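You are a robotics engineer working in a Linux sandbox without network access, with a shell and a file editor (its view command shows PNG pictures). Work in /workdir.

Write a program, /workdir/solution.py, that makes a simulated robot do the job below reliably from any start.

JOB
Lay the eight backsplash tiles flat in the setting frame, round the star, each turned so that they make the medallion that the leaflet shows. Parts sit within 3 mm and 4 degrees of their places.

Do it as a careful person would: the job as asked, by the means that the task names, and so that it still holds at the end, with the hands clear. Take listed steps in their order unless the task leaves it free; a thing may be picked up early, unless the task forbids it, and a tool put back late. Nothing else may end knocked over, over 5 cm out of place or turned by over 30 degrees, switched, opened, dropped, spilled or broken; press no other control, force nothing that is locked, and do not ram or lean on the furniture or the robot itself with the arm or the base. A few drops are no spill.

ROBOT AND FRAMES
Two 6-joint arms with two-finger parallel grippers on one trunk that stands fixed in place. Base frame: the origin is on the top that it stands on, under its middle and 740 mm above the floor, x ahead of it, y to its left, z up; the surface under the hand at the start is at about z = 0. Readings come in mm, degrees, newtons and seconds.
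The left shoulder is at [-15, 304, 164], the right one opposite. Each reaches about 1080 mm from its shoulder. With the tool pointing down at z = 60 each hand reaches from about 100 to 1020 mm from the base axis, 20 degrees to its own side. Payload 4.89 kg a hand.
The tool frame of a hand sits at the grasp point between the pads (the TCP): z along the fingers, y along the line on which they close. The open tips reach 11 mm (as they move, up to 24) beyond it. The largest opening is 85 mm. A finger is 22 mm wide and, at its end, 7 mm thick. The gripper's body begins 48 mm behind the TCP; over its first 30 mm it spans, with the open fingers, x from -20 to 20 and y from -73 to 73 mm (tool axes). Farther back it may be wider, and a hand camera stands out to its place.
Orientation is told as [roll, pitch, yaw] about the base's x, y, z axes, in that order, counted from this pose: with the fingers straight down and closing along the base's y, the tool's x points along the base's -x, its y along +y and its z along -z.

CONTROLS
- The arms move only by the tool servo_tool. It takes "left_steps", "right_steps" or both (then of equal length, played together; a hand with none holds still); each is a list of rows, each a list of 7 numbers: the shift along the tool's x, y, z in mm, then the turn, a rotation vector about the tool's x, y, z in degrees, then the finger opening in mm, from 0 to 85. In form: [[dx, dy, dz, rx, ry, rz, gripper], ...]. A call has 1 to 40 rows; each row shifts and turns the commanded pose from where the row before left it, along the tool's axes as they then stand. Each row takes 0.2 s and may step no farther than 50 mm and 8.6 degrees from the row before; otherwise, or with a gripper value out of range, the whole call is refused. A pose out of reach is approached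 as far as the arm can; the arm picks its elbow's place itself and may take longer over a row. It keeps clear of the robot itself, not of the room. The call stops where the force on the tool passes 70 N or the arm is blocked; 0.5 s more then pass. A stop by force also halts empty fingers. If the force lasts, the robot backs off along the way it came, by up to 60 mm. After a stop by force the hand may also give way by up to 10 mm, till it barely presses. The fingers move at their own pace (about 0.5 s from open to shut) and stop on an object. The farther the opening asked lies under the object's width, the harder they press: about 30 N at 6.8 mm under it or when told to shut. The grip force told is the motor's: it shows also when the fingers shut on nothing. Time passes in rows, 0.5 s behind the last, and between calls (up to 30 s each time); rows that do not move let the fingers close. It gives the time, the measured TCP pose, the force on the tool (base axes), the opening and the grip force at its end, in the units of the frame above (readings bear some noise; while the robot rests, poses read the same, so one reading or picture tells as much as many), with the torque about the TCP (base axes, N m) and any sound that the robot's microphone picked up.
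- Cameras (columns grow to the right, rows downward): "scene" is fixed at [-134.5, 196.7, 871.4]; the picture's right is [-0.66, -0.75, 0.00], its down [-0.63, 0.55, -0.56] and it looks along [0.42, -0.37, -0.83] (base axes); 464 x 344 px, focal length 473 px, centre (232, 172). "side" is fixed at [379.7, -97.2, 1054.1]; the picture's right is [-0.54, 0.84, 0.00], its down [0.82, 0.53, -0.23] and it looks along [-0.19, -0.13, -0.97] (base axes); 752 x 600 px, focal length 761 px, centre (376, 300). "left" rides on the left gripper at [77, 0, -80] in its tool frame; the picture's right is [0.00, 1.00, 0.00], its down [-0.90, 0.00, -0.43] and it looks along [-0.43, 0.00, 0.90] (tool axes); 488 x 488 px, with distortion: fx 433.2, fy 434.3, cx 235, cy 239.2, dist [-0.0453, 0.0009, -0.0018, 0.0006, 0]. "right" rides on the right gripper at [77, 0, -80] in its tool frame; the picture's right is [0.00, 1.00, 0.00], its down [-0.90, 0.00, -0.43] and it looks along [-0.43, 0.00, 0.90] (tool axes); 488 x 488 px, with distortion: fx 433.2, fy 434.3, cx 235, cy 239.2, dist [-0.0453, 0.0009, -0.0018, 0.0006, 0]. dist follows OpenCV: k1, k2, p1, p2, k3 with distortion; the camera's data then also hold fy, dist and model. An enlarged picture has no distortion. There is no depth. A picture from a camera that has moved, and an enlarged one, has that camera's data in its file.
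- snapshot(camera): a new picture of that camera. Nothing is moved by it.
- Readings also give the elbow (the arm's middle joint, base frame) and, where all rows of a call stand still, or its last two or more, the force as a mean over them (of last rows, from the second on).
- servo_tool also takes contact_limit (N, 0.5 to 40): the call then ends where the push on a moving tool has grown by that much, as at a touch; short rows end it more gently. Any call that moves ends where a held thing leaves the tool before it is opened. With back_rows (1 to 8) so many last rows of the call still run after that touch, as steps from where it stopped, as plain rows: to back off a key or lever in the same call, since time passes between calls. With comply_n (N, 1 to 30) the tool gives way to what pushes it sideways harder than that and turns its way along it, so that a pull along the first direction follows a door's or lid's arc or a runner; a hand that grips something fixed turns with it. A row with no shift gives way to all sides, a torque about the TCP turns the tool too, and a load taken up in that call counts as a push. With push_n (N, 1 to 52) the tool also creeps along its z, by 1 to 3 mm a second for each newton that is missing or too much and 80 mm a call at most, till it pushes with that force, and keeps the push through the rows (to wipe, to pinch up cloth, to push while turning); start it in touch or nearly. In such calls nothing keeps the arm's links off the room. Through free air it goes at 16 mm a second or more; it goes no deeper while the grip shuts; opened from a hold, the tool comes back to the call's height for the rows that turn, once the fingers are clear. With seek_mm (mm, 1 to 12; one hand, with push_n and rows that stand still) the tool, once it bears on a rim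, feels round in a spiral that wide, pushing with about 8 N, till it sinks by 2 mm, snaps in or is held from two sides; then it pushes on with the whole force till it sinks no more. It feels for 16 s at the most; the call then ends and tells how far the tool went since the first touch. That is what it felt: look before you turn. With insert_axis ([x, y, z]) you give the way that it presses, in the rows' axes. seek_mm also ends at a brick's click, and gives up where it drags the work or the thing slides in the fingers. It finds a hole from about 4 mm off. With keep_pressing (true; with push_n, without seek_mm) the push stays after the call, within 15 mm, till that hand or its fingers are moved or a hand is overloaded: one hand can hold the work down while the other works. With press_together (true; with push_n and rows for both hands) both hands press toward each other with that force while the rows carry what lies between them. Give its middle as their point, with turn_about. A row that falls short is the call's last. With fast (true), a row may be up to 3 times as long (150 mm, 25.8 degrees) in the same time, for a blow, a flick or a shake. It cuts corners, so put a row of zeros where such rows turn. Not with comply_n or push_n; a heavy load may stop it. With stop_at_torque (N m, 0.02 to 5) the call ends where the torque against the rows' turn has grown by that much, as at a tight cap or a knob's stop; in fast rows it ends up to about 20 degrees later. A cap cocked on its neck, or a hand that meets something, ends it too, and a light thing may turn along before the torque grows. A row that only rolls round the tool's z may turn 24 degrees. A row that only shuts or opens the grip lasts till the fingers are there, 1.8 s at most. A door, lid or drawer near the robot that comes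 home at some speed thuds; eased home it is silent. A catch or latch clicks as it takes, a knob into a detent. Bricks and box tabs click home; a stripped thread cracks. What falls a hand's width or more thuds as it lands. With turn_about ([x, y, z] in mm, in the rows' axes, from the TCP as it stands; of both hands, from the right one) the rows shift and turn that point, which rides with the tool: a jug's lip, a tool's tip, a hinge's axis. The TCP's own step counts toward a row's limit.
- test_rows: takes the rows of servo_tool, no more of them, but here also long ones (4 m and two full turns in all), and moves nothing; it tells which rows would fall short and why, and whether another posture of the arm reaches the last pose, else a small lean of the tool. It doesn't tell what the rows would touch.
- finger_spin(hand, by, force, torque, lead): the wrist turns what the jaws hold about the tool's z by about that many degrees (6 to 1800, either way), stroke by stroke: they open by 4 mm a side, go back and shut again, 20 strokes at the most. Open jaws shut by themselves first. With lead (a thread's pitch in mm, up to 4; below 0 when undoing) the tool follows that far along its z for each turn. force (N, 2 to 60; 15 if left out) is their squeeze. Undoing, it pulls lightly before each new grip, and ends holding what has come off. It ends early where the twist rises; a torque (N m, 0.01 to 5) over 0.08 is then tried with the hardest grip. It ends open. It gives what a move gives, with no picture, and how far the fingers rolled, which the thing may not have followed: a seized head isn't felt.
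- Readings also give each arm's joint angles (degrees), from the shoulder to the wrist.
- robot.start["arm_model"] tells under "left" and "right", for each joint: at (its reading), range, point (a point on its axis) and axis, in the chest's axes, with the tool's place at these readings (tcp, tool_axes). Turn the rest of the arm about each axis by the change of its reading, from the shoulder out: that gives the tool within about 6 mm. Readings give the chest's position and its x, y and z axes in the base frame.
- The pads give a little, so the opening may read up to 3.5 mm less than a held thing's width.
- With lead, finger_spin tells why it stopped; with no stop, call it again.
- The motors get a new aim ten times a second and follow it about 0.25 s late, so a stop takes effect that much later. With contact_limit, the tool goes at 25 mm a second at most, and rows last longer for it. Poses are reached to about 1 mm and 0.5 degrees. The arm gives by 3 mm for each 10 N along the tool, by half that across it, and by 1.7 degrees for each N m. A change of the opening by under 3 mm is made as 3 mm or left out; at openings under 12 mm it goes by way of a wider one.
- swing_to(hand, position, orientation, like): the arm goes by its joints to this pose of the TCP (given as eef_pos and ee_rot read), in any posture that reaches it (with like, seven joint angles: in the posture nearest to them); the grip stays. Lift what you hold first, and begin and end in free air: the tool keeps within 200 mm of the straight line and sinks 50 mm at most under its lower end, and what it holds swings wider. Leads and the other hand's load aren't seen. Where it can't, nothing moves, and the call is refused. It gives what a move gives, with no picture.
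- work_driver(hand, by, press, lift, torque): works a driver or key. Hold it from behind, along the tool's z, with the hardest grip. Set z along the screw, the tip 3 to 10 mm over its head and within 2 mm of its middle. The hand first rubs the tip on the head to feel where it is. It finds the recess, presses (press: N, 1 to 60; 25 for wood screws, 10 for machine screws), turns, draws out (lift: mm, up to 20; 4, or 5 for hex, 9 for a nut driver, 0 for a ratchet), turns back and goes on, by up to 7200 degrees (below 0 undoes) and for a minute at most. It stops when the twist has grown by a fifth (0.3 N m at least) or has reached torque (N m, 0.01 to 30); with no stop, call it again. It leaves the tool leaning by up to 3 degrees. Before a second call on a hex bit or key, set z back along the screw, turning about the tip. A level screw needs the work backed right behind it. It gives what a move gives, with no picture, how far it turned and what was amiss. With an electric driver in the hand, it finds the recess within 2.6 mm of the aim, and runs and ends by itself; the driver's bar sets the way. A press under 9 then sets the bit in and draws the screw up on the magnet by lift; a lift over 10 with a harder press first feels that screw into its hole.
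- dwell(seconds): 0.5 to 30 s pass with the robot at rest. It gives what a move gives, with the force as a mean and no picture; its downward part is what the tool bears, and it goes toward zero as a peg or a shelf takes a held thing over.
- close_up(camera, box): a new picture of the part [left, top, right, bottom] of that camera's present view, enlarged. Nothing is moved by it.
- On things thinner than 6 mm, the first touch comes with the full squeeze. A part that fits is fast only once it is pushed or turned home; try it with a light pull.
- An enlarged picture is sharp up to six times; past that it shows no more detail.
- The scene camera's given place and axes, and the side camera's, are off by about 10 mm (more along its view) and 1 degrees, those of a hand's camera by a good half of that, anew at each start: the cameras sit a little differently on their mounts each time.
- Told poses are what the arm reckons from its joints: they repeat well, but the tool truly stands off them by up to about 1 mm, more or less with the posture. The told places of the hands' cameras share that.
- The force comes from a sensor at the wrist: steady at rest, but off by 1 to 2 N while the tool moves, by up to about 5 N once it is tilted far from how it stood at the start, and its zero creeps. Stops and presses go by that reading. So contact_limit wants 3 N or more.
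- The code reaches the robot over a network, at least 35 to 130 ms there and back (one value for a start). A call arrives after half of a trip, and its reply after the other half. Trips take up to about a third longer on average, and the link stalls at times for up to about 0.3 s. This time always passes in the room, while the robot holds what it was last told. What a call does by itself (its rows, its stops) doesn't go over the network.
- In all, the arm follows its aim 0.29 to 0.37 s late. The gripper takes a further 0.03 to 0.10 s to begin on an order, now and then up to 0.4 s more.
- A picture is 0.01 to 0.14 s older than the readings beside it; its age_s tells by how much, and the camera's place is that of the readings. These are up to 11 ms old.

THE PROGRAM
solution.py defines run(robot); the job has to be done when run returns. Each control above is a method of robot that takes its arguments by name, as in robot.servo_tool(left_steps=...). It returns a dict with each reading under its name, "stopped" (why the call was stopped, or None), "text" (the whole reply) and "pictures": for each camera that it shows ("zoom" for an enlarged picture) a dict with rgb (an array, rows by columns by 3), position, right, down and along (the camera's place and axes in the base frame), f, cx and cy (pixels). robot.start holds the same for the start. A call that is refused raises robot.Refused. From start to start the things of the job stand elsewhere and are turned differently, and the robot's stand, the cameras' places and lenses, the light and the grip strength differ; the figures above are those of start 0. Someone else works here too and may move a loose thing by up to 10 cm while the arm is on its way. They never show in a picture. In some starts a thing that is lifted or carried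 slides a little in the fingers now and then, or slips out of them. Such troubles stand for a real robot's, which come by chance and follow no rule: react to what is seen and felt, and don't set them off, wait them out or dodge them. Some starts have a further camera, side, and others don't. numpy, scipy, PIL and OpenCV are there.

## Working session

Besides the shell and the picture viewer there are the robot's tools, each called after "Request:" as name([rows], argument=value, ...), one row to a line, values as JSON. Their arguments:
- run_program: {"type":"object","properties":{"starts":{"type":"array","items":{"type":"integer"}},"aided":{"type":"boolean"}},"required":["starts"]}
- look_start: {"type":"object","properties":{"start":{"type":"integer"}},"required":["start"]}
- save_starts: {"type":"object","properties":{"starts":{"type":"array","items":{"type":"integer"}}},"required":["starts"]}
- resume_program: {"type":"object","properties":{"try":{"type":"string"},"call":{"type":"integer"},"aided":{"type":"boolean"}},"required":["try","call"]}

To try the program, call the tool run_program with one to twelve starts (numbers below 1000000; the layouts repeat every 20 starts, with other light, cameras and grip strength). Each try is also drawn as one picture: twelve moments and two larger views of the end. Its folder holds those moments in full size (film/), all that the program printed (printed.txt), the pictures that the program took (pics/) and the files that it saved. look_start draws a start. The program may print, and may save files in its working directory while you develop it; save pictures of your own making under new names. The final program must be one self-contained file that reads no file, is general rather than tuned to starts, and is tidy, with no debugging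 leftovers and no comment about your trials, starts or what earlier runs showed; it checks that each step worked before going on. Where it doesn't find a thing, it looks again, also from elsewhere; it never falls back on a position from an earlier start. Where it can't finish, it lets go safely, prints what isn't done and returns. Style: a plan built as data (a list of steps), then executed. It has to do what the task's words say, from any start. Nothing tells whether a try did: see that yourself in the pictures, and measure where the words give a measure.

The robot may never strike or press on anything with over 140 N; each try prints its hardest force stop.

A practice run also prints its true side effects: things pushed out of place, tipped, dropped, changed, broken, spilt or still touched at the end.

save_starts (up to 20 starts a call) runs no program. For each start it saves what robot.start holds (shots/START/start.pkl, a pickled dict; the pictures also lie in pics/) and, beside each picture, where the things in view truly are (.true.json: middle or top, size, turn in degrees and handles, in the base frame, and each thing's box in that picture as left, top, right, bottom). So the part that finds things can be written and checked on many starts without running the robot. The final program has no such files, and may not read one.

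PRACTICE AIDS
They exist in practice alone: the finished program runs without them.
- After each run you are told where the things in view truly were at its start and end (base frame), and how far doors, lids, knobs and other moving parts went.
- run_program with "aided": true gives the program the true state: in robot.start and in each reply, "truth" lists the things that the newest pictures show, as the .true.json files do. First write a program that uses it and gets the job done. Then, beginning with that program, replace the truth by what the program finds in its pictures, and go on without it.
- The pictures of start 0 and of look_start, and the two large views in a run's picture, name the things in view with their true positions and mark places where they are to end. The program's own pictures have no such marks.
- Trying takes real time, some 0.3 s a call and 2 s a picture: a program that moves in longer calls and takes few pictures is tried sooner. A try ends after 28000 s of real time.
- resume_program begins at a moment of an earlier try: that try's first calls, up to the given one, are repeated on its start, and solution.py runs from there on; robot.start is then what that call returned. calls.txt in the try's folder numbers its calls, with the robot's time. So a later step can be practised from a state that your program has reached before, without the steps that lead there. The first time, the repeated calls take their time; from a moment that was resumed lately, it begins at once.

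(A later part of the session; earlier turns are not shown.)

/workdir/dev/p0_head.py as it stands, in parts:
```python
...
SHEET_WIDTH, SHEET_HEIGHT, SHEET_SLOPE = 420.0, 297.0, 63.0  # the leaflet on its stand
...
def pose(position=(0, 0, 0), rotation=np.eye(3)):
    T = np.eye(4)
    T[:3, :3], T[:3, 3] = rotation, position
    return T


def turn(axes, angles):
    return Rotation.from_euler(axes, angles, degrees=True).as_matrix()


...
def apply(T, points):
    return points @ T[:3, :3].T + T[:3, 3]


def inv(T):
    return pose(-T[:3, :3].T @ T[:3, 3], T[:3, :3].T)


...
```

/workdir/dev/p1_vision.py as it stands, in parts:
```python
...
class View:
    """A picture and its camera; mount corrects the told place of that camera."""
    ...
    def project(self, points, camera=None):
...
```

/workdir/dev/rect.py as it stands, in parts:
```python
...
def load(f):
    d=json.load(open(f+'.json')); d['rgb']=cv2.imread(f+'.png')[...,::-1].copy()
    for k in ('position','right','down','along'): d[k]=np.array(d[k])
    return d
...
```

Request:
run_program(starts=[0])

```text
start 0: the program ran to its end; ended at 56 s after 49 calls; force stops 0; side effects: none; picture: runs/006_start0/film.png
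truly, at the start (base frame, mm): petal tile middle [135.0, -69.0, 6.0], turned -65.0 degrees; petal tile middle [395.0, -490.0, 6.0], turned 42.0 degrees; petal tile middle [330.0, 73.0, 6.0], turned -34.0 degrees; petal tile middle [368.0, -308.0, 6.0], turned -76.0 degrees; corner tile middle [177.0, -280.0, 6.0], turned -143.0 degrees; corner tile middle [413.0, -17.0, 6.0], turned 180.0 degrees; corner tile middle [152.0, -183.0, 6.0], turned -60.0 degrees; corner tile middle [269.0, -354.0, 6.0], turned -73.0 degrees; leaflet middle [574.0, -126.0, 133.0], turned -89.0 degrees
truly, at the end (base frame, mm): petal tile middle [135.0, -69.0, 6.0], turned -65.0 degrees; petal tile middle [395.0, -490.0, 6.0], turned 42.0 degrees; petal tile middle [296.0, -93.0, 21.0], turned 0.0 degrees; petal tile middle [368.0, -308.0, 6.0], turned -76.0 degrees; corner tile middle [177.0, -280.0, 6.0], turned -143.0 degrees; corner tile middle [413.0, -17.0, 6.0], turned 180.0 degrees; corner tile middle [238.0, -93.0, 21.0], turned 0.0 degrees; corner tile middle [269.0, -354.0, 6.0], turned -73.0 degrees; leaflet middle [574.0, -126.0, 133.0], turned -89.0 degrees
w 85.2 0.1 24.8 None
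right (array([ 300, -150,   99]), (0, 0, 0)) err [ 0.2 -0.2  0. ] [-0.1  0.   0. ] F [0.5, 0.2, 0.4] w 85.2 0.1 25.7 None
right (array([ 300, -150,   98]), (0, 0, 0)) err [ 0.5 -0.1 -0.1] [-0.1  0.   0. ] F [0.3, 0.0, 0.7] w 85.2 0.0 26.6 None
right ((330.6, 72.2, 70), (0, 0, 55.5)) err [0.4 0.2 0.4] [-0.3  0.   0. ] F [0.4, 0.5, 0.7] w 68.0 0.1 28.9 None
right ((330.6, 72.2, 28.5), (0, 0, 55.5)) err [0.6 0.1 0.3] [-0.3 -0.1 -0.1] F [0.2, 0.7, 0.6] w 68.0 0.1 31.3 None
right ((330.6, 72.2, 28.5), (0, 0, 55.5)) err [0.6 0.2 0.4] [-0.3 -0.1 -0.1] F [-0.2, 0.0, 2.9] w 52.0 29.0 33.2 None
right ((330.6, 72.2, 63), (0, 0, 55.5)) err [ 0.  -0.4 -0.1] [-0.3 -0.1 -0.1] F [0.3, -0.1, -1.1] w 52.0 29.1 34.6 None
right ((294.5, -94.3, 63), (0, 0, 89.8)) err [ 0.7 -0.3 -0.2] [-0.1  0.3 -0.2] F [0.5, 0.8, 0.0] w 52.0 29.0 36.7 None
right ((294.5, -94.3, 40), (0, 0, 89.8)) err [0.8 0.1 6.7] [ 0.   0.1 -0.1] F [-0.1, 1.0, -0.8] w 52.0 29.6 38.9 stopped in row 8 (right hand): the force on the tool changed by as much as was asked; the commanded pose now lies on the row's line, as far along as the tool got
right (array([295.3, -94.2,  46.7]), (0, 0, 89.8)) err [-0.1 -0.1  1.2] [ 0.   0.1 -0.1] F [-0.3, 0.1, 0.3] w 62.0 0.0 39.9 None
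right ((294.5, -94.3, 90), (0, 0, 89.8)) err [-0.2 -0.6  0.8] [-0.1  0.  -0.1] F [0.3, 0.1, -0.3] w 62.0 0.1 40.8 None
right ((151.5, -184.2, 90), (0, 0, 29.4)) err [-0.3 -0.6  0.2] [ 0.3 -0.4  0. ] F [0.6, 0.3, 0.7] w 68.0 0.0 43.2 None
right ((151.5, -184.2, 28.5), (0, 0, 29.4)) err [ 0.1 -0.5  0.7] [ 0.1 -0.1  0. ] F [0.0, 0.4, 1.0] w 68.0 0.1 46.3 None
right ((151.5, -184.2, 28.5), (0, 0, 29.4)) err [ 0.  -0.4  0.8] [ 0.1 -0.1  0. ] F [0.3, 0.6, 1.1] w 52.0 29.2 47.9 None
right ((151.5, -184.2, 63), (0, 0, 29.4)) err [ 0.3 -0.2  0.7] [ 0.1 -0.1  0. ] F [0.2, -0.1, -0.7] w 52.0 29.8 49.2 None
right ((238.2, -94.1, 63), (0, 0, 89.8)) err [-0.4 -0.5  0.1] [ 0.2 -0.1  0.1] F [-0.2, -0.6, -0.4] w 52.0 29.1 51.5 None
right ((238.2, -94.1, 40), (0, 0, 89.8)) err [-0.2  0.   7.5] [ 0.1 -0.1 -0.1] F [0.0, -0.1, 1.0] w 52.0 29.3 53.7 stopped in row 8 (right hand): the force on the tool changed by as much as was asked; the commanded pose now lies on the row's line, as far along as the tool got
right (array([238. , -94.1,  47.5]), (0, 0, 89.8)) err [0. 0. 0.] [ 0.1 -0.1 -0.1] F [0.5, 0.2, 0.7] w 62.0 0.1 54.7 None
right ((238.2, -94.1, 90), (0, 0, 89.8)) err [ 0.   0.1 -0.5] [ 0.  -0.2  0. ] F [0.1, -0.2, -0.2] w 62.0 0.0 55.6 None
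```

```bash
cd /workdir; head -22 runs/006_start0/printed.txt | cut -c1-100; cat > dev/mont.py <<'EOF'
import cv2,numpy as np,glob,sys,os
run=sys.argv[1]; sel=sys.argv[2] if len(sys.argv)>2 else ':'; n=int(sys.argv[3]) if len(sys.argv)>3 else 4; sz=int(sys.argv[4]) if len(sys.argv)>4 else 400
fs=sorted(glob.glob(f'runs/{run}*/pics/*.png'),key=lambda f:int(os.path.basename(f).split('_')[0]))
fs=[f for f in fs if not os.path.basename(f).startswith('000')]
fs=eval(f'fs[{sel}]') if ':' in sel else [f for f in fs if int(os.path.basename(f).split('_')[0]) in eval('['+sel+']')]
ims=[]
for f in fs:
    im=cv2.resize(cv2.imread(f),(sz,sz),interpolation=cv2.INTER_AREA); cv2.putText(im,os.path.basename(f)[:-4],(4,18),0,.6,(0,255,0),2); ims.append(im)
while len(ims)%n: ims.append(ims[0]*0)
cv2.imwrite('pics/z.png',np.vstack([np.hstack(ims[i:i+n]) for i in range(0,len(ims),n)]))
EOF
python3 dev/mont.py 006
```

```text
left ((400, 450, 380), (0, 0, 0)) err [-0.9 -0.9 -0.5] [-0.3 -0.1  0. ] F [0.4, -0.5, -0.2] w 85.2 0
right ((300, -150, 100), (0, 0, 0)) err [ 0.8 -0.1  0. ] [-0.2  0.1  0. ] F [0.1, 0.2, 1.0] w 85.2 0
right (array([ 300, -150,  100]), (0, 0, 0)) err [ 0.6 -0.7 -0.2] [-0.1 -0.1  0. ] F [0.9, 0.1, 0.2]
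right (array([ 300, -150,  100]), (0, 0, 0)) err [ 0.3 -0.8 -0.1] [-0.1  0.   0. ] F [1.0, 0.2, 0.3]
right (array([ 300, -150,  100]), (0, 0, 0)) err [ 0.3 -0.1 -0.1] [-0.1  0.1  0. ] F [0.2, 0.6, 0.2]
right (array([ 300, -150,  100]), (0, 0, 0)) err [ 0.9 -0.8 -0.1] [-0.1  0.   0. ] F [-0.2, 0.6, 0.1
right (array([ 300, -150,  100]), (0, 0, 0)) err [ 0.5 -0.8  0. ] [0.1 0.  0. ] F [0.5, 0.7, 0.6] w 
right (array([ 300, -150,  100]), (0, 0, 0)) err [ 0.7 -0.7 -0.2] [-0.1  0.   0. ] F [0.7, 0.6, 0.5]
right (array([ 300, -150,  100]), (0, 0, 0)) err [ 0.7 -0.7  0.1] [-0.2  0.   0. ] F [0.0, 0.1, 0.4]
right (array([ 300, -150,  100]), (0, 0, 0)) err [ 0.7 -0.6 -0.3] [-0.1  0.   0. ] F [-0.1, -0.1, 0.
right (array([ 300, -150,  100]), (0, 0, 0)) err [ 1.1 -0.4  0.2] [-0.1  0.   0. ] F [0.2, -0.1, 0.7
right (array([ 300, -150,  100]), (0, 0, 0)) err [ 0.9 -0.7 -0.2] [-0.1  0.   0. ] F [0.1, 0.0, 0.8]
right (array([ 300, -150,  100]), (0, 0, 0)) err [ 0.4 -0.2  0.3] [-0.1 -0.1  0. ] F [0.1, 0.3, -0.1
right (array([ 300, -150,  100]), (0, 0, 0)) err [ 0.5 -0.2  0.1] [-0.1  0.   0. ] F [0.3, 0.3, 0.0]
right (array([ 300.5, -150. ,  100. ]), (0, 0, 0)) err [ 0.6 -0.8  0.2] [-0.1  0.   0. ] F [0.3, 0.5
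right (array([ 301, -150,  100]), (0, 0, 0)) err [0.8 0.  0.2] [-0.1  0.   0. ] F [0.1, 0.3, 0.7] w 
right (array([ 301. , -149.5,  100. ]), (0, 0, 0)) err [ 0.8 -0.5  0.2] [-0.1  0.   0. ] F [0.2, 0.3
right (array([ 301, -149,  100]), (0, 0, 0)) err [ 0.8 -1.   0.2] [-0.1  0.   0. ] F [0.2, 0.2, 0.5]
right (array([ 300, -150,  100]), (0, 0, 0)) err [ 0.3 -0.1  0.1] [-0.1  0.   0. ] F [0.2, 0.0, 0.7]
right (array([ 300, -150,   99]), (0, 0, 0)) err [ 0.2 -0.2  0. ] [-0.1  0.   0. ] F [0.5, 0.2, 0.4]
right (array([ 300, -150,   98]), (0, 0, 0)) err [ 0.5 -0.1 -0.1] [-0.1  0.   0. ] F [0.3, 0.0, 0.7]
right ((330.6, 72.2, 70), (0, 0, 55.5)) err [0.4 0.2 0.4] [-0.3  0.   0. ] F [0.4, 0.5, 0.7] w 68.0 
```

View /workdir/pics/z.png

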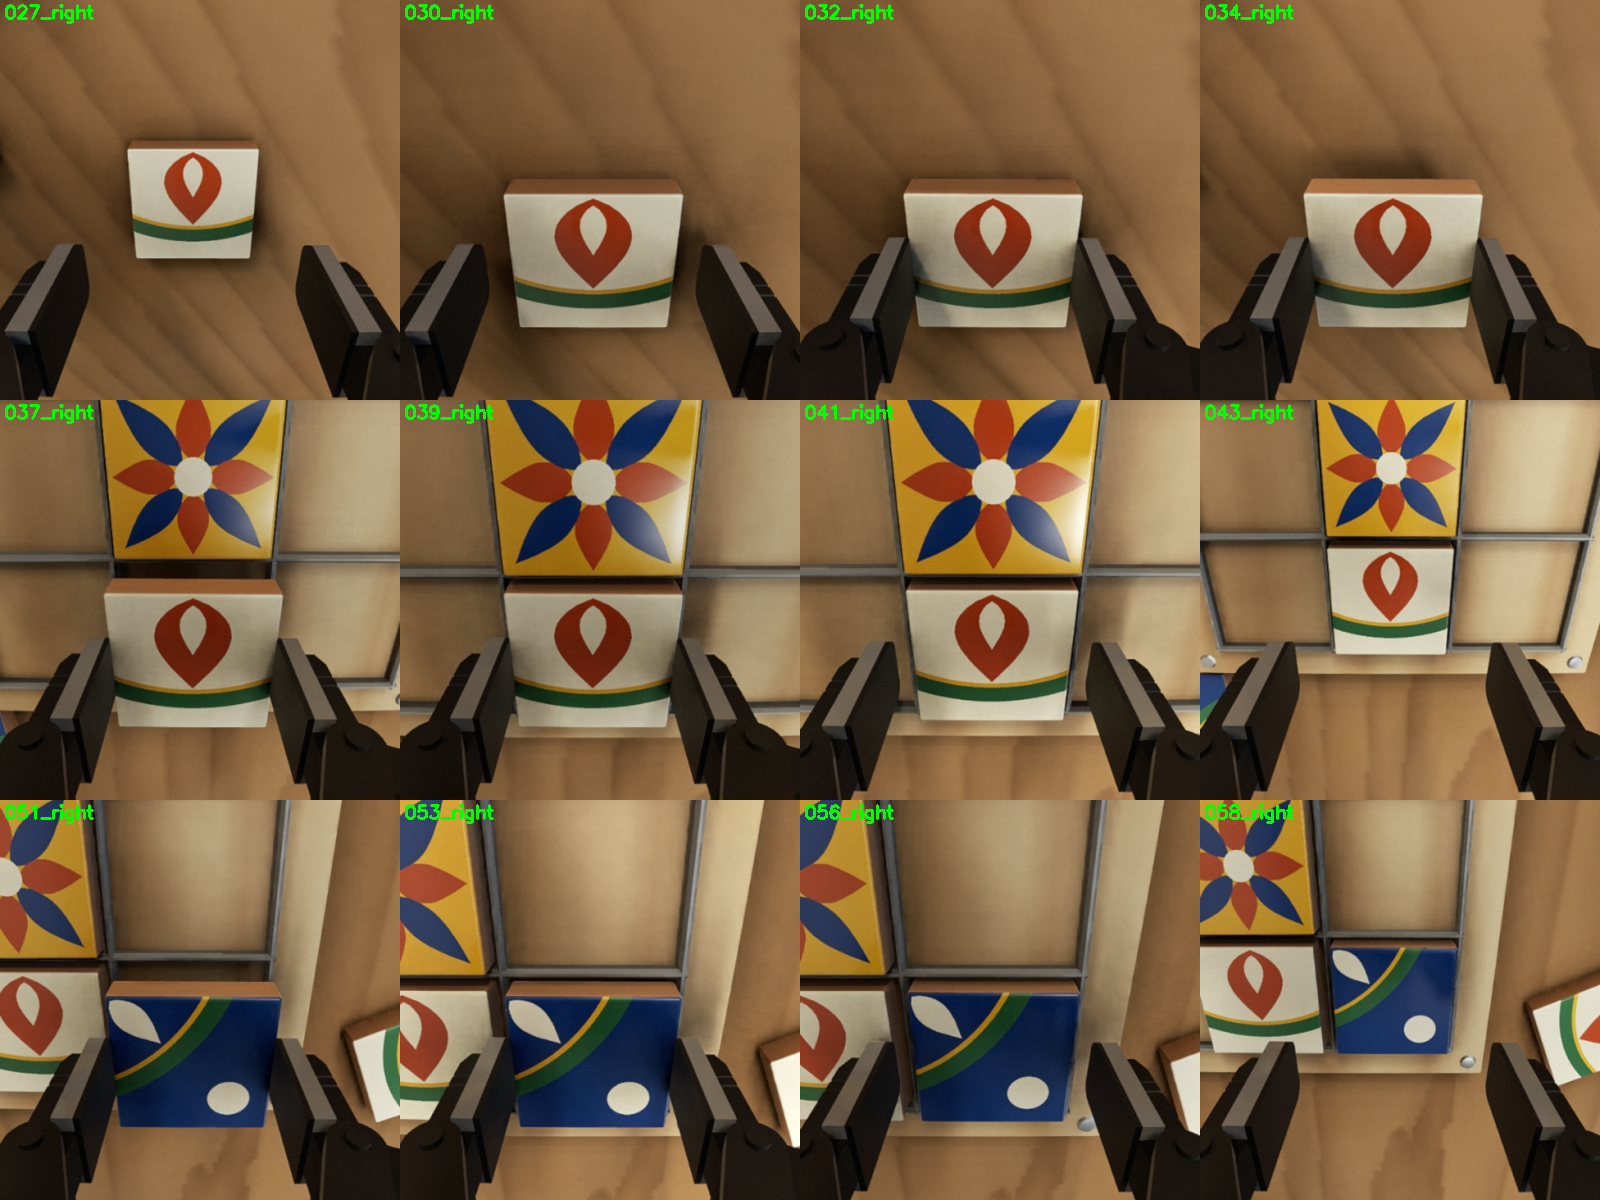

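```bash
cd /workdir; cat > dev/p2_arm.py <<'EOF'

# ---------------------------------------------------------------- the arms' shape
# A stance is the tool's (x, y, z, roll, pitch, yaw). A ball is (x, y, z, radius).

SIDE = {"left": 1, "right": -1}
OTHER = {"left": "right", "right": "left"}
DOWN = np.diag([-1.0, 1.0, -1.0])
SHOULDER_Z, UPPER_ARM, FOREARM, SIDEWAYS, WRIST, HAND = 164.0, 425.0, 392.0, 134.0, 100.0, 242.0
FINGER_BALLS = [(0, s * y, z, r) for s in (-1, 1) for y, z, r in ((38, 6, 12), (42, -18, 14))]
HAND_BALLS = np.array(FINGER_BALLS + [(0, s * 50, z, 22) for s in (-1, 1) for z in (-42, -66)]
                      + [(0, 0, -75, 32), (84, 0, -92, 30), (50, 0, -116, 20)]
                      + [(0, 0, z, 42) for z in range(-110, -270, -31)], float)


def tool_pose(stance):
    return pose(stance[:3], turn("xyz", stance[3:]) @ DOWN)


def stance_of(T):
    return np.r_[T[:3, 3], Rotation.from_matrix(T[:3, :3] @ DOWN).as_euler("xyz", degrees=True)]


def tip_reach(opening):
    """How far the fingertips stand out beyond the tool's point."""
    return float(np.interp(opening, [0, 30, 52, 60, 70, 85], [24.4, 23.8, 21.0, 19.4, 16.8, 11.5]))


def arm_base(hand):
    return np.array([60.0, 420.0 * SIDE[hand], SHOULDER_Z])


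def chain(a, b, radius, count):
    """Balls from a to b."""
    centres = np.linspace(a, b, count, axis=-2, dtype=float)
    return np.concatenate([centres, np.full(centres.shape[:-1] + (1,), radius)], -1)


def base_balls(hand):
    x, y, _ = arm_base(hand)
    return np.vstack([[x, y, 5, 76], chain((x, y, 45), (x, y, 175), 60, 6)])


POST_BALLS = np.vstack([chain((0, 0, 10), (0, 0, 40), 48, 2), chain((-60, 0, 85), (25, 0, 85), 32, 5),
                        chain((0, 0, 110), (-150, 0, 850), 25, 22)])


class Posture:
    """Where an arm's parts are at each of several stances, with the elbow up."""

    def __init__(self, hand, stances):
        stances = np.atleast_2d(stances)
        side, base, up = SIDE[hand], arm_base(hand), np.array([0, 0, 1.0])
        R = turn("xyz", stances[:, 3:]) @ DOWN
        wrist = stances[:, :3] - HAND * R[:, :, 2]
        radius = np.maximum(np.linalg.norm((wrist - base)[:, :2], axis=1), SIDEWAYS + 1)
        azimuth = np.arctan2(wrist[:, 1] - base[1], wrist[:, 0] - base[0]) + side * np.arcsin(SIDEWAYS / radius)
        ahead = np.column_stack([np.cos(azimuth), np.sin(azimuth), 0 * azimuth])
        inward = side * np.cross(ahead, up)
        link = side * np.cross(inward, R[:, :, 2])
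        link /= np.linalg.norm(link, axis=1, keepdims=True)
        end = wrist - WRIST * link - SIDEWAYS * inward
        span = np.linalg.norm(end - base, axis=1)
        rise = (np.arctan2(end[:, 2] - base[2], ((end - base) * ahead).sum(1))
                + np.arccos(np.clip((UPPER_ARM ** 2 + span ** 2 - FOREARM ** 2) / (2 * UPPER_ARM * span), -1, 1)))
        elbow = base + UPPER_ARM * (np.cos(rise)[:, None] * ahead + np.sin(rise)[:, None] * up)
        self.azimuth = np.degrees(azimuth)
        self.twist = np.degrees(np.arctan2((link * R[:, :, 1]).sum(1), -(link * R[:, :, 0]).sum(1)))
        self.in_reach = (span > 135) & (span < UPPER_ARM + FOREARM - 12) & (np.abs(self.twist) < 170)
        centres = stances[:, None, :3] + np.einsum("nij,kj->nki", R, HAND_BALLS[:, :3])
        radii = np.broadcast_to(HAND_BALLS[:, 3:], centres.shape[:2] + (1,))
        self.hand = np.concatenate([np.concatenate([centres, radii], -1),
                                    chain(wrist + 20 * link, wrist - (WRIST + 10) * link, 42, 5),
                                    chain(end - 20 * inward, end + 100 * inward, 42, 4)], 1)
        self.forearm = np.concatenate([chain(elbow, end, 42, 10), chain(elbow, elbow + 150 * inward, 60, 4)], 1)
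        self.upper_arm = np.concatenate([chain(base + 138 * inward, elbow + 138 * inward, 48, 12),
                                         chain(base + 60 * inward, base + 150 * inward, 60, 4)], 1)
        self.balls = np.concatenate([self.hand, self.forearm, self.upper_arm], 1)


def gap(a, b):
    """The least room between two sets of balls, at each stance."""
    a, b = a[..., :, None, :], b[..., None, :, :]
    return (np.sqrt(((a[..., :3] - b[..., :3]) ** 2).sum(-1)) - a[..., 3] - b[..., 3]).min((-1, -2))


def gap_to_leaflet(balls, leaflet):
    """The leaflet's pose lies mid-way along its foot, with x toward its stand."""
    x, y, z = np.moveaxis(apply(inv(leaflet), balls[..., :3]), -1, 0)
    sine, cosine = np.sin(np.radians(SHEET_SLOPE)), np.cos(np.radians(SHEET_SLOPE))
    up_sheet = x * cosine + z * sine
    front = np.where(up_sheet > SHEET_HEIGHT, np.maximum(z - SHEET_HEIGHT * sine, 0), 0)
    front = np.maximum(front, z * cosine - x * sine)
    return (np.hypot(front, np.maximum(np.abs(y) - SHEET_WIDTH / 2, 0)) - balls[..., 3]).min(-1)

EOF
cat > dev/t3.py <<'EOF'
import json,re
exec(open('dev/p0_head.py').read()+open('dev/p2_arm.py').read())
def at(hand,az,u,z):
    s=SIDE[hand]; a=np.radians(az*s)
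    U=np.array([np.cos(a),np.sin(a)]); N=np.array([U[1],-U[0]])*s
    return np.r_[np.array([60,420*s])+u*U+134*N,z,0,0,az*s]
P=Posture('left',np.array([474.7,-9.2,271.8,0,0,0])); print(P.azimuth,P.twist,P.forearm[0,0])
P=Posture('right',np.array([199.3,-18.7,199.3,-0.3,39.4,-0.4])); print(P.azimuth,P.twist,'want 38.2 31.6')
rows=[]
for l in open('runs/005_start18/printed.txt'):
    if l.startswith('RES'):
        h,s,x,y,res=json.loads(l[4:])
        O=np.vstack([Posture(OTHER[h],at(OTHER[h],165,450,380)).balls[0],base_balls(OTHER[h])])
        for w,t in res:
            P=Posture(h,np.array([[x,y,z,0,0,w] for z in (28,49,70)]))
            g=dict(own=gap(P.hand,P.upper_arm).min(),base=gap(P.hand,base_balls(h)).min(),post=gap(P.balls,POST_BALLS).min(),other=gap(P.balls,O).min())
            k=min(g,key=g.get)
            m=re.search(r'row (\d)[^(]*\(row \d: ([^;]*); short by ([\d.]+)',t)
            rows.append((round(g[k]),k,h[0],x,y,w,bool(P.in_reach.all()),'ok' if 'every' in t else f"r{m[1]} {m[2][:28]} {m[3]}"))
rows.sort()
for k in ('own','base','post','other'):
    print(k,' '.join(f"{r[0]}{'+' if r[-1]=='ok' else 'B' if 'meet' in r[-1] else 'R'}" for r in rows if r[1]==k and r[6] and -25<r[0]<60))
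for r in rows:
    if r[6] and r[0]>20 and r[-1]!='ok': print(r)
EOF
python3 dev/t3.py
```

```text
[-33.00941848] [-33.00941848] [139.59386984 368.29253277 578.26580081  42.        ]
[38.2455914] [31.64317445] want 38.2 31.6
own 21B 26B 28B 29B 29B 32B 32B 32B 34B 34B 34B 34B 37B 37B 37B 37B 38B 38B 38B 38B 38B 39B 39B 39B 39B 39B 39B 40B 40B 41B 41B 43+ 46+ 46+ 46+ 48+ 48+ 49+ 49+ 49+ 50+ 50+ 50+ 51+ 51+ 51+ 51+ 51+ 51+ 53+ 53+ 53+ 53+ 53+ 53+ 54+ 54+ 54+ 55+ 55+ 55+ 58+ 58+ 58+
base 28B 28B 31B 31B 31B
post -20+ -20+ -19+ -17+ -17+ -14B -13+ -13+ -10+ -10+ -10+ -10+ -9+ -9+ -9+ -5+ -5+ -5+ -5+ -3+ -3+ -2+ -2+ 0+ 0+ 0+ 0+ 0+ 0+ 2+ 2+ 4+ 4+ 4+ 4+ 4+ 5B 5B 6+ 6B 6B 6+ 7+ 7+ 10+ 10+ 11B 11B 12+ 12+ 13+ 15+ 15+ 15+ 16+ 18+ 18B 19+ 19+ 19+ 19+ 21+ 21+ 21+ 21+ 21+ 21+ 21+ 21+ 22+ 23+ 23+ 23+ 23+ 24+ 24+ 24+ 25+ 25+ 25+ 26+ 26+ 26+ 27+ 27+ 27+ 27+ 28+ 28+ 28+ 28+ 28+ 28+ 30+ 31+ 31+ 31+ 31+ 31+ 32+ 35+ 35+ 35+ 35+ 37+ 37+ 38+ 38+ 38+ 38+ 38+ 39+ 41+ 41+ 42+ 42+ 42R 43+ 43+ 43+ 43+ 43+ 43+ 43+ 43+ 43+ 44+ 44+ 45+ 45+ 47+ 47+ 48+ 48+ 48+ 48+ 48+ 49+ 50+ 50+ 52+ 52+ 52+ 52+ 53+ 53+ 53+ 55+ 55+ 55+ 55+ 55+ 55+ 55+ 56+ 56+ 57+ 57+ 57+ 57+ 58+ 59+ 59+ 59+ 59+ 59+ 59+ 59+
other -20B -19B -15B -14B -13B -12B -8B -3B -1B 12+ 13B 14B 14B 17B 20+ 20+ 24+ 26B 28+ 34B 35+ 35+ 40+ 41+ 41+ 43+ 44+ 44+ 45+ 46+ 46+ 47+ 51+ 53+ 53+ 58+ 59+
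(21, 'own', 'r', 267.0, -519.0, -36, True, 'r3 the arm would meet the robot 176.0')
(26, 'other', 'l', 201.0, -351.0, -75, True, 'r4 the arm would meet the robot 20.0')
(26, 'own', 'l', 132.0, 193.0, -54, True, 'r4 the arm would meet the robot 12.0')
(28, 'base', 'r', 267.0, -519.0, -126, True, 'r3 the arm would meet the robot 111.0')
(28, 'base', 'r', 267.0, -519.0, 54, True, 'r3 the arm would meet the robot 111.0')
(28, 'own', 'l', 270.0, 300.0, 2, True, 'r4 the arm would meet the robot 8.0')
(29, 'own', 'r', 245.0, -265.0, -8, True, 'r4 the arm would meet the robot 9.0')
(29, 'own', 'r', 267.0, -547.0, -58, True, 'r3 the arm would meet the robot 172.0')
(31, 'base', 'r', 211.0, -243.0, -39, True, 'r4 the arm would meet the robot 18.0')
(31, 'base', 'r', 211.0, -243.0, 51, True, 'r4 the arm would meet the robot 18.0')
(31, 'base', 'r', 211.0, -243.0, 141, True, 'r4 the arm would meet the robot 18.0')
(32, 'own', 'r', 58.0, -186.0, 13, True, 'r4 the arm would meet the robot 17.0')
(32, 'own', 'r', 58.0, -186.0, 103, True, 'r4 the arm would meet the robot 17.0')
(32, 'own', 'r', 58.0, -186.0, 193, True, 'r4 the arm would meet the robot 17.0')
(34, 'other', 'l', 176.0, -301.0, -47, True, 'r4 the arm would meet the robot 20.0')
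(34, 'own', 'l', 132.0, 193.0, -144, True, 'r4 the arm would meet the robot 12.0')
(34, 'own', 'l', 132.0, 193.0, 36, True, 'r4 the arm would meet the robot 12.0')
(34, 'own', 'r', 276.0, -302.0, 6, True, 'r4 the arm would meet the robot 5.0')
(34, 'own', 'r', 305.0, -391.0, -30, True, 'r4 the arm would meet the robot 4.0')
(37, 'own', 'l', 270.0, 300.0, -88, True, 'r4 the arm would meet the robot 8.0')
(37, 'own', 'l', 270.0, 300.0, 92, True, 'r4 the arm would meet the robot 8.0')
(37, 'own', 'r', 245.0, -265.0, 82, True, 'r4 the arm would meet the robot 9.0')
(37, 'own', 'r', 245.0, -265.0, 172, True, 'r4 the arm would meet the robot 9.0')
(38, 'own', 'r', 123.0, -185.0, 1, True, 'r4 the arm would meet the robot 8.0')
(38, 'own', 'r', 123.0, -185.0, 91, True, 'r4 the arm would meet the robot 8.0')
(38, 'own', 'r', 123.0, -185.0, 181, True, 'r4 the arm would meet the robot 8.0')
(38, 'own', 'r', 267.0, -547.0, -148, True, 'r3 the arm would meet the robot 131.0')
(38, 'own', 'r', 267.0, -547.0, 32, True, 'r3 the arm would meet the robot 133.0')
(39, 'own', 'l', 105.0, 179.0, -167, True, 'r4 the arm would meet the robot 4.0')
(39, 'own', 'l', 105.0, 179.0, -77, True, 'r4 the arm would meet the robot 4.0')
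(39, 'own', 'l', 105.0, 179.0, 13, True, 'r4 the arm would meet the robot 4.0')
(39, 'own', 'r', 293.0, -347.0, -49, True, 'r4 the arm would meet the robot 7.0')
(39, 'own', 'r', 293.0, -347.0, 41, True, 'r4 the arm would meet the robot 7.0')
(39, 'own', 'r', 293.0, -347.0, 131, True, 'r4 the arm would meet the robot 7.0')
(40, 'own', 'r', 276.0, -302.0, -84, True, 'r4 the arm would meet the robot 5.0')
(40, 'own', 'r', 276.0, -302.0, 96, True, 'r4 the arm would meet the robot 5.0')
(41, 'own', 'r', 305.0, -391.0, -120, True, 'r4 the arm would meet the robot 4.0')
(41, 'own', 'r', 305.0, -391.0, 60, True, 'r4 the arm would meet the robot 4.0')
(42, 'post', 'r', 73.0, -139.0, 217, True, 'r2 joint 6 at its end (1 is at  5.0')
```

```bash
cd /workdir; cat > dev/t4.py <<'EOF'
import pickle
exec(open('dev/p0_head.py').read()+open('dev/p1_vision.py').read()+open('dev/p2_arm.py').read())
ims=[]
for s,c,box in ((18,'scene',None),(3,'scene',None),(9,'scene',None),(14,'side',None),(16,'scene',None),(16,'side',None)):
    d=pickle.load(open(f'shots/{s}/start.pkl','rb')); v=View(d['pictures'][c]); k=620/v.rgb.shape[1]
    im=cv2.resize(d['pictures'][c]['rgb'],None,fx=k,fy=k,interpolation=cv2.INTER_CUBIC)[:458]
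    B=np.vstack([POST_BALLS]+[Posture(h,np.r_[d[h+'_eef_pos'],d[h+'_ee_rot']]).hand[0] for h in SIDE]+[base_balls(h) for h in SIDE])
    for b in B:
        p=v.project(b[None,:3])[0]*k; z=apply(inv(v.camera),b[:3])[2]
        if z>50: cv2.circle(im,tuple(p.astype(int)),int(b[3]*v.focal[0]/z*k),(0,255,0),1)
    ims.append(im)
cv2.imwrite('pics/z.png',np.vstack([np.hstack(ims[:3]),np.hstack(ims[3:])])[...,::-1])
EOF
python3 dev/t4.py
```

```text
(no output)
```

View /workdir/pics/z.png

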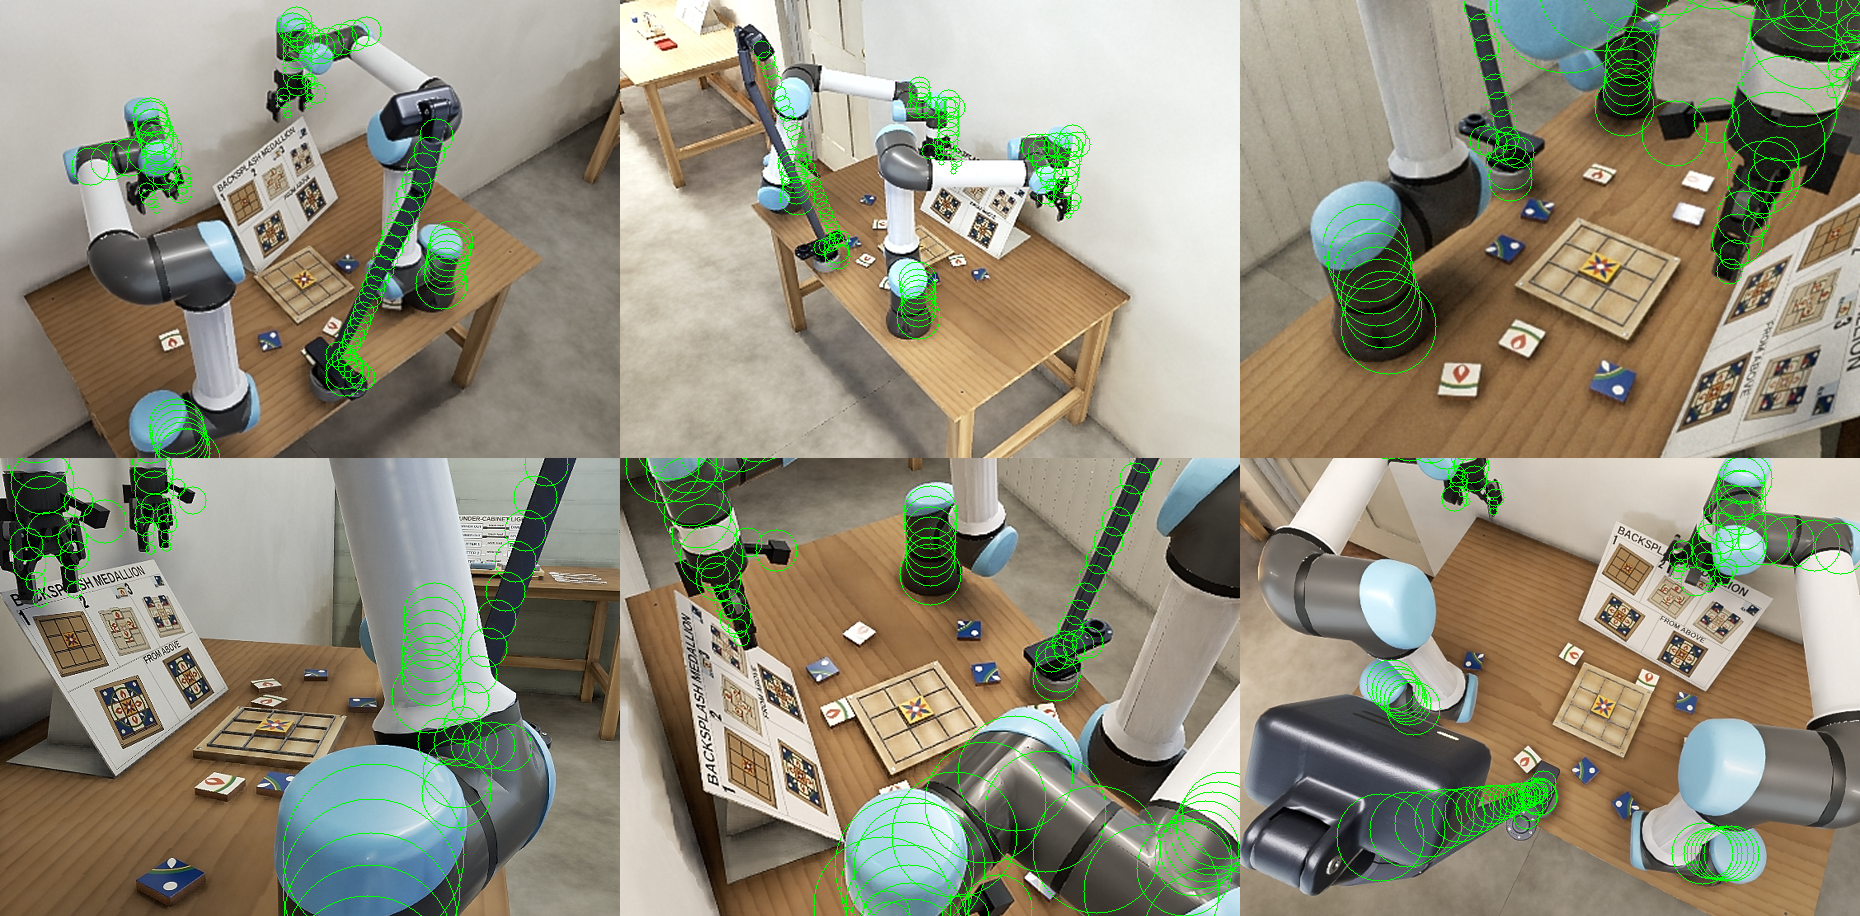

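```bash
cd /workdir; cat > dev/t5.py <<'EOF'
import pickle
exec(open('dev/p0_head.py').read()+open('dev/p1_vision.py').read()+open('dev/p2_arm.py').read())
def hit(s,c,px,axis,val,k):
    v=View(pickle.load(open(f'shots/{s}/start.pkl','rb'))['pictures'][c]); d=v.camera[:3,:3]@np.r_[(np.array(px)/k-v.centre)/v.focal,1]; o=v.camera[:3,3]
    return (o+d*(val-o[axis])/d[axis]).round()
k=620/464
print([hit(3,'scene',p,1,0,k) for p in ((196,243),(129,85),(124,35),(175,253),(222,240))])
print([hit(9,'scene',p,1,0,k) for p in ((265,130),(236,10),(228,128),(302,143))])
print([hit(14,'side',p,1,0,620/752) for p in ((495,190),(555,10))])
print('side wall',hit(3,'scene',(240,170),2,-740,k),hit(13,'scene',(190,100),2,-740,1),hit(1,'scene',(130,85),2,-740,1),hit(16,'side',(150,130),2,-740,620/752))
print('back wall',hit(16,'scene',(440,110),2,-740,k),hit(5,'scene',(30,170),2,-740,1),hit(7,'scene',(50,160),2,-740,1),hit(14,'scene',(70,200),2,-740,1),hit(9,'scene',(60,110),2,-740,1))
EOF
python3 dev/t5.py
```

```text
[array([-77.,  -0., 116.]), array([-205.,    0.,  760.]), array([-191.,    0.,  900.]), array([-160.,    0.,  113.]), array([26., -0., 77.])]
[array([ -6.,  -0., 127.]), array([-53.,   0., 350.]), array([-100.,    0.,  102.]), array([ 80.,   0., 126.])]
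[array([-31.,   0., 216.]), array([-74.,   0., 423.])]
side wall [ 929. 1411. -740.] [1417. 2322. -740.] [ 793. 1714. -740.] [ 686. 1242. -740.]
back wall [ -934. -1031.  -740.] [-1027.  1126.  -740.] [-1389.   581.  -740.] [-820.  283. -740.] [-1544.   587.  -740.]
```

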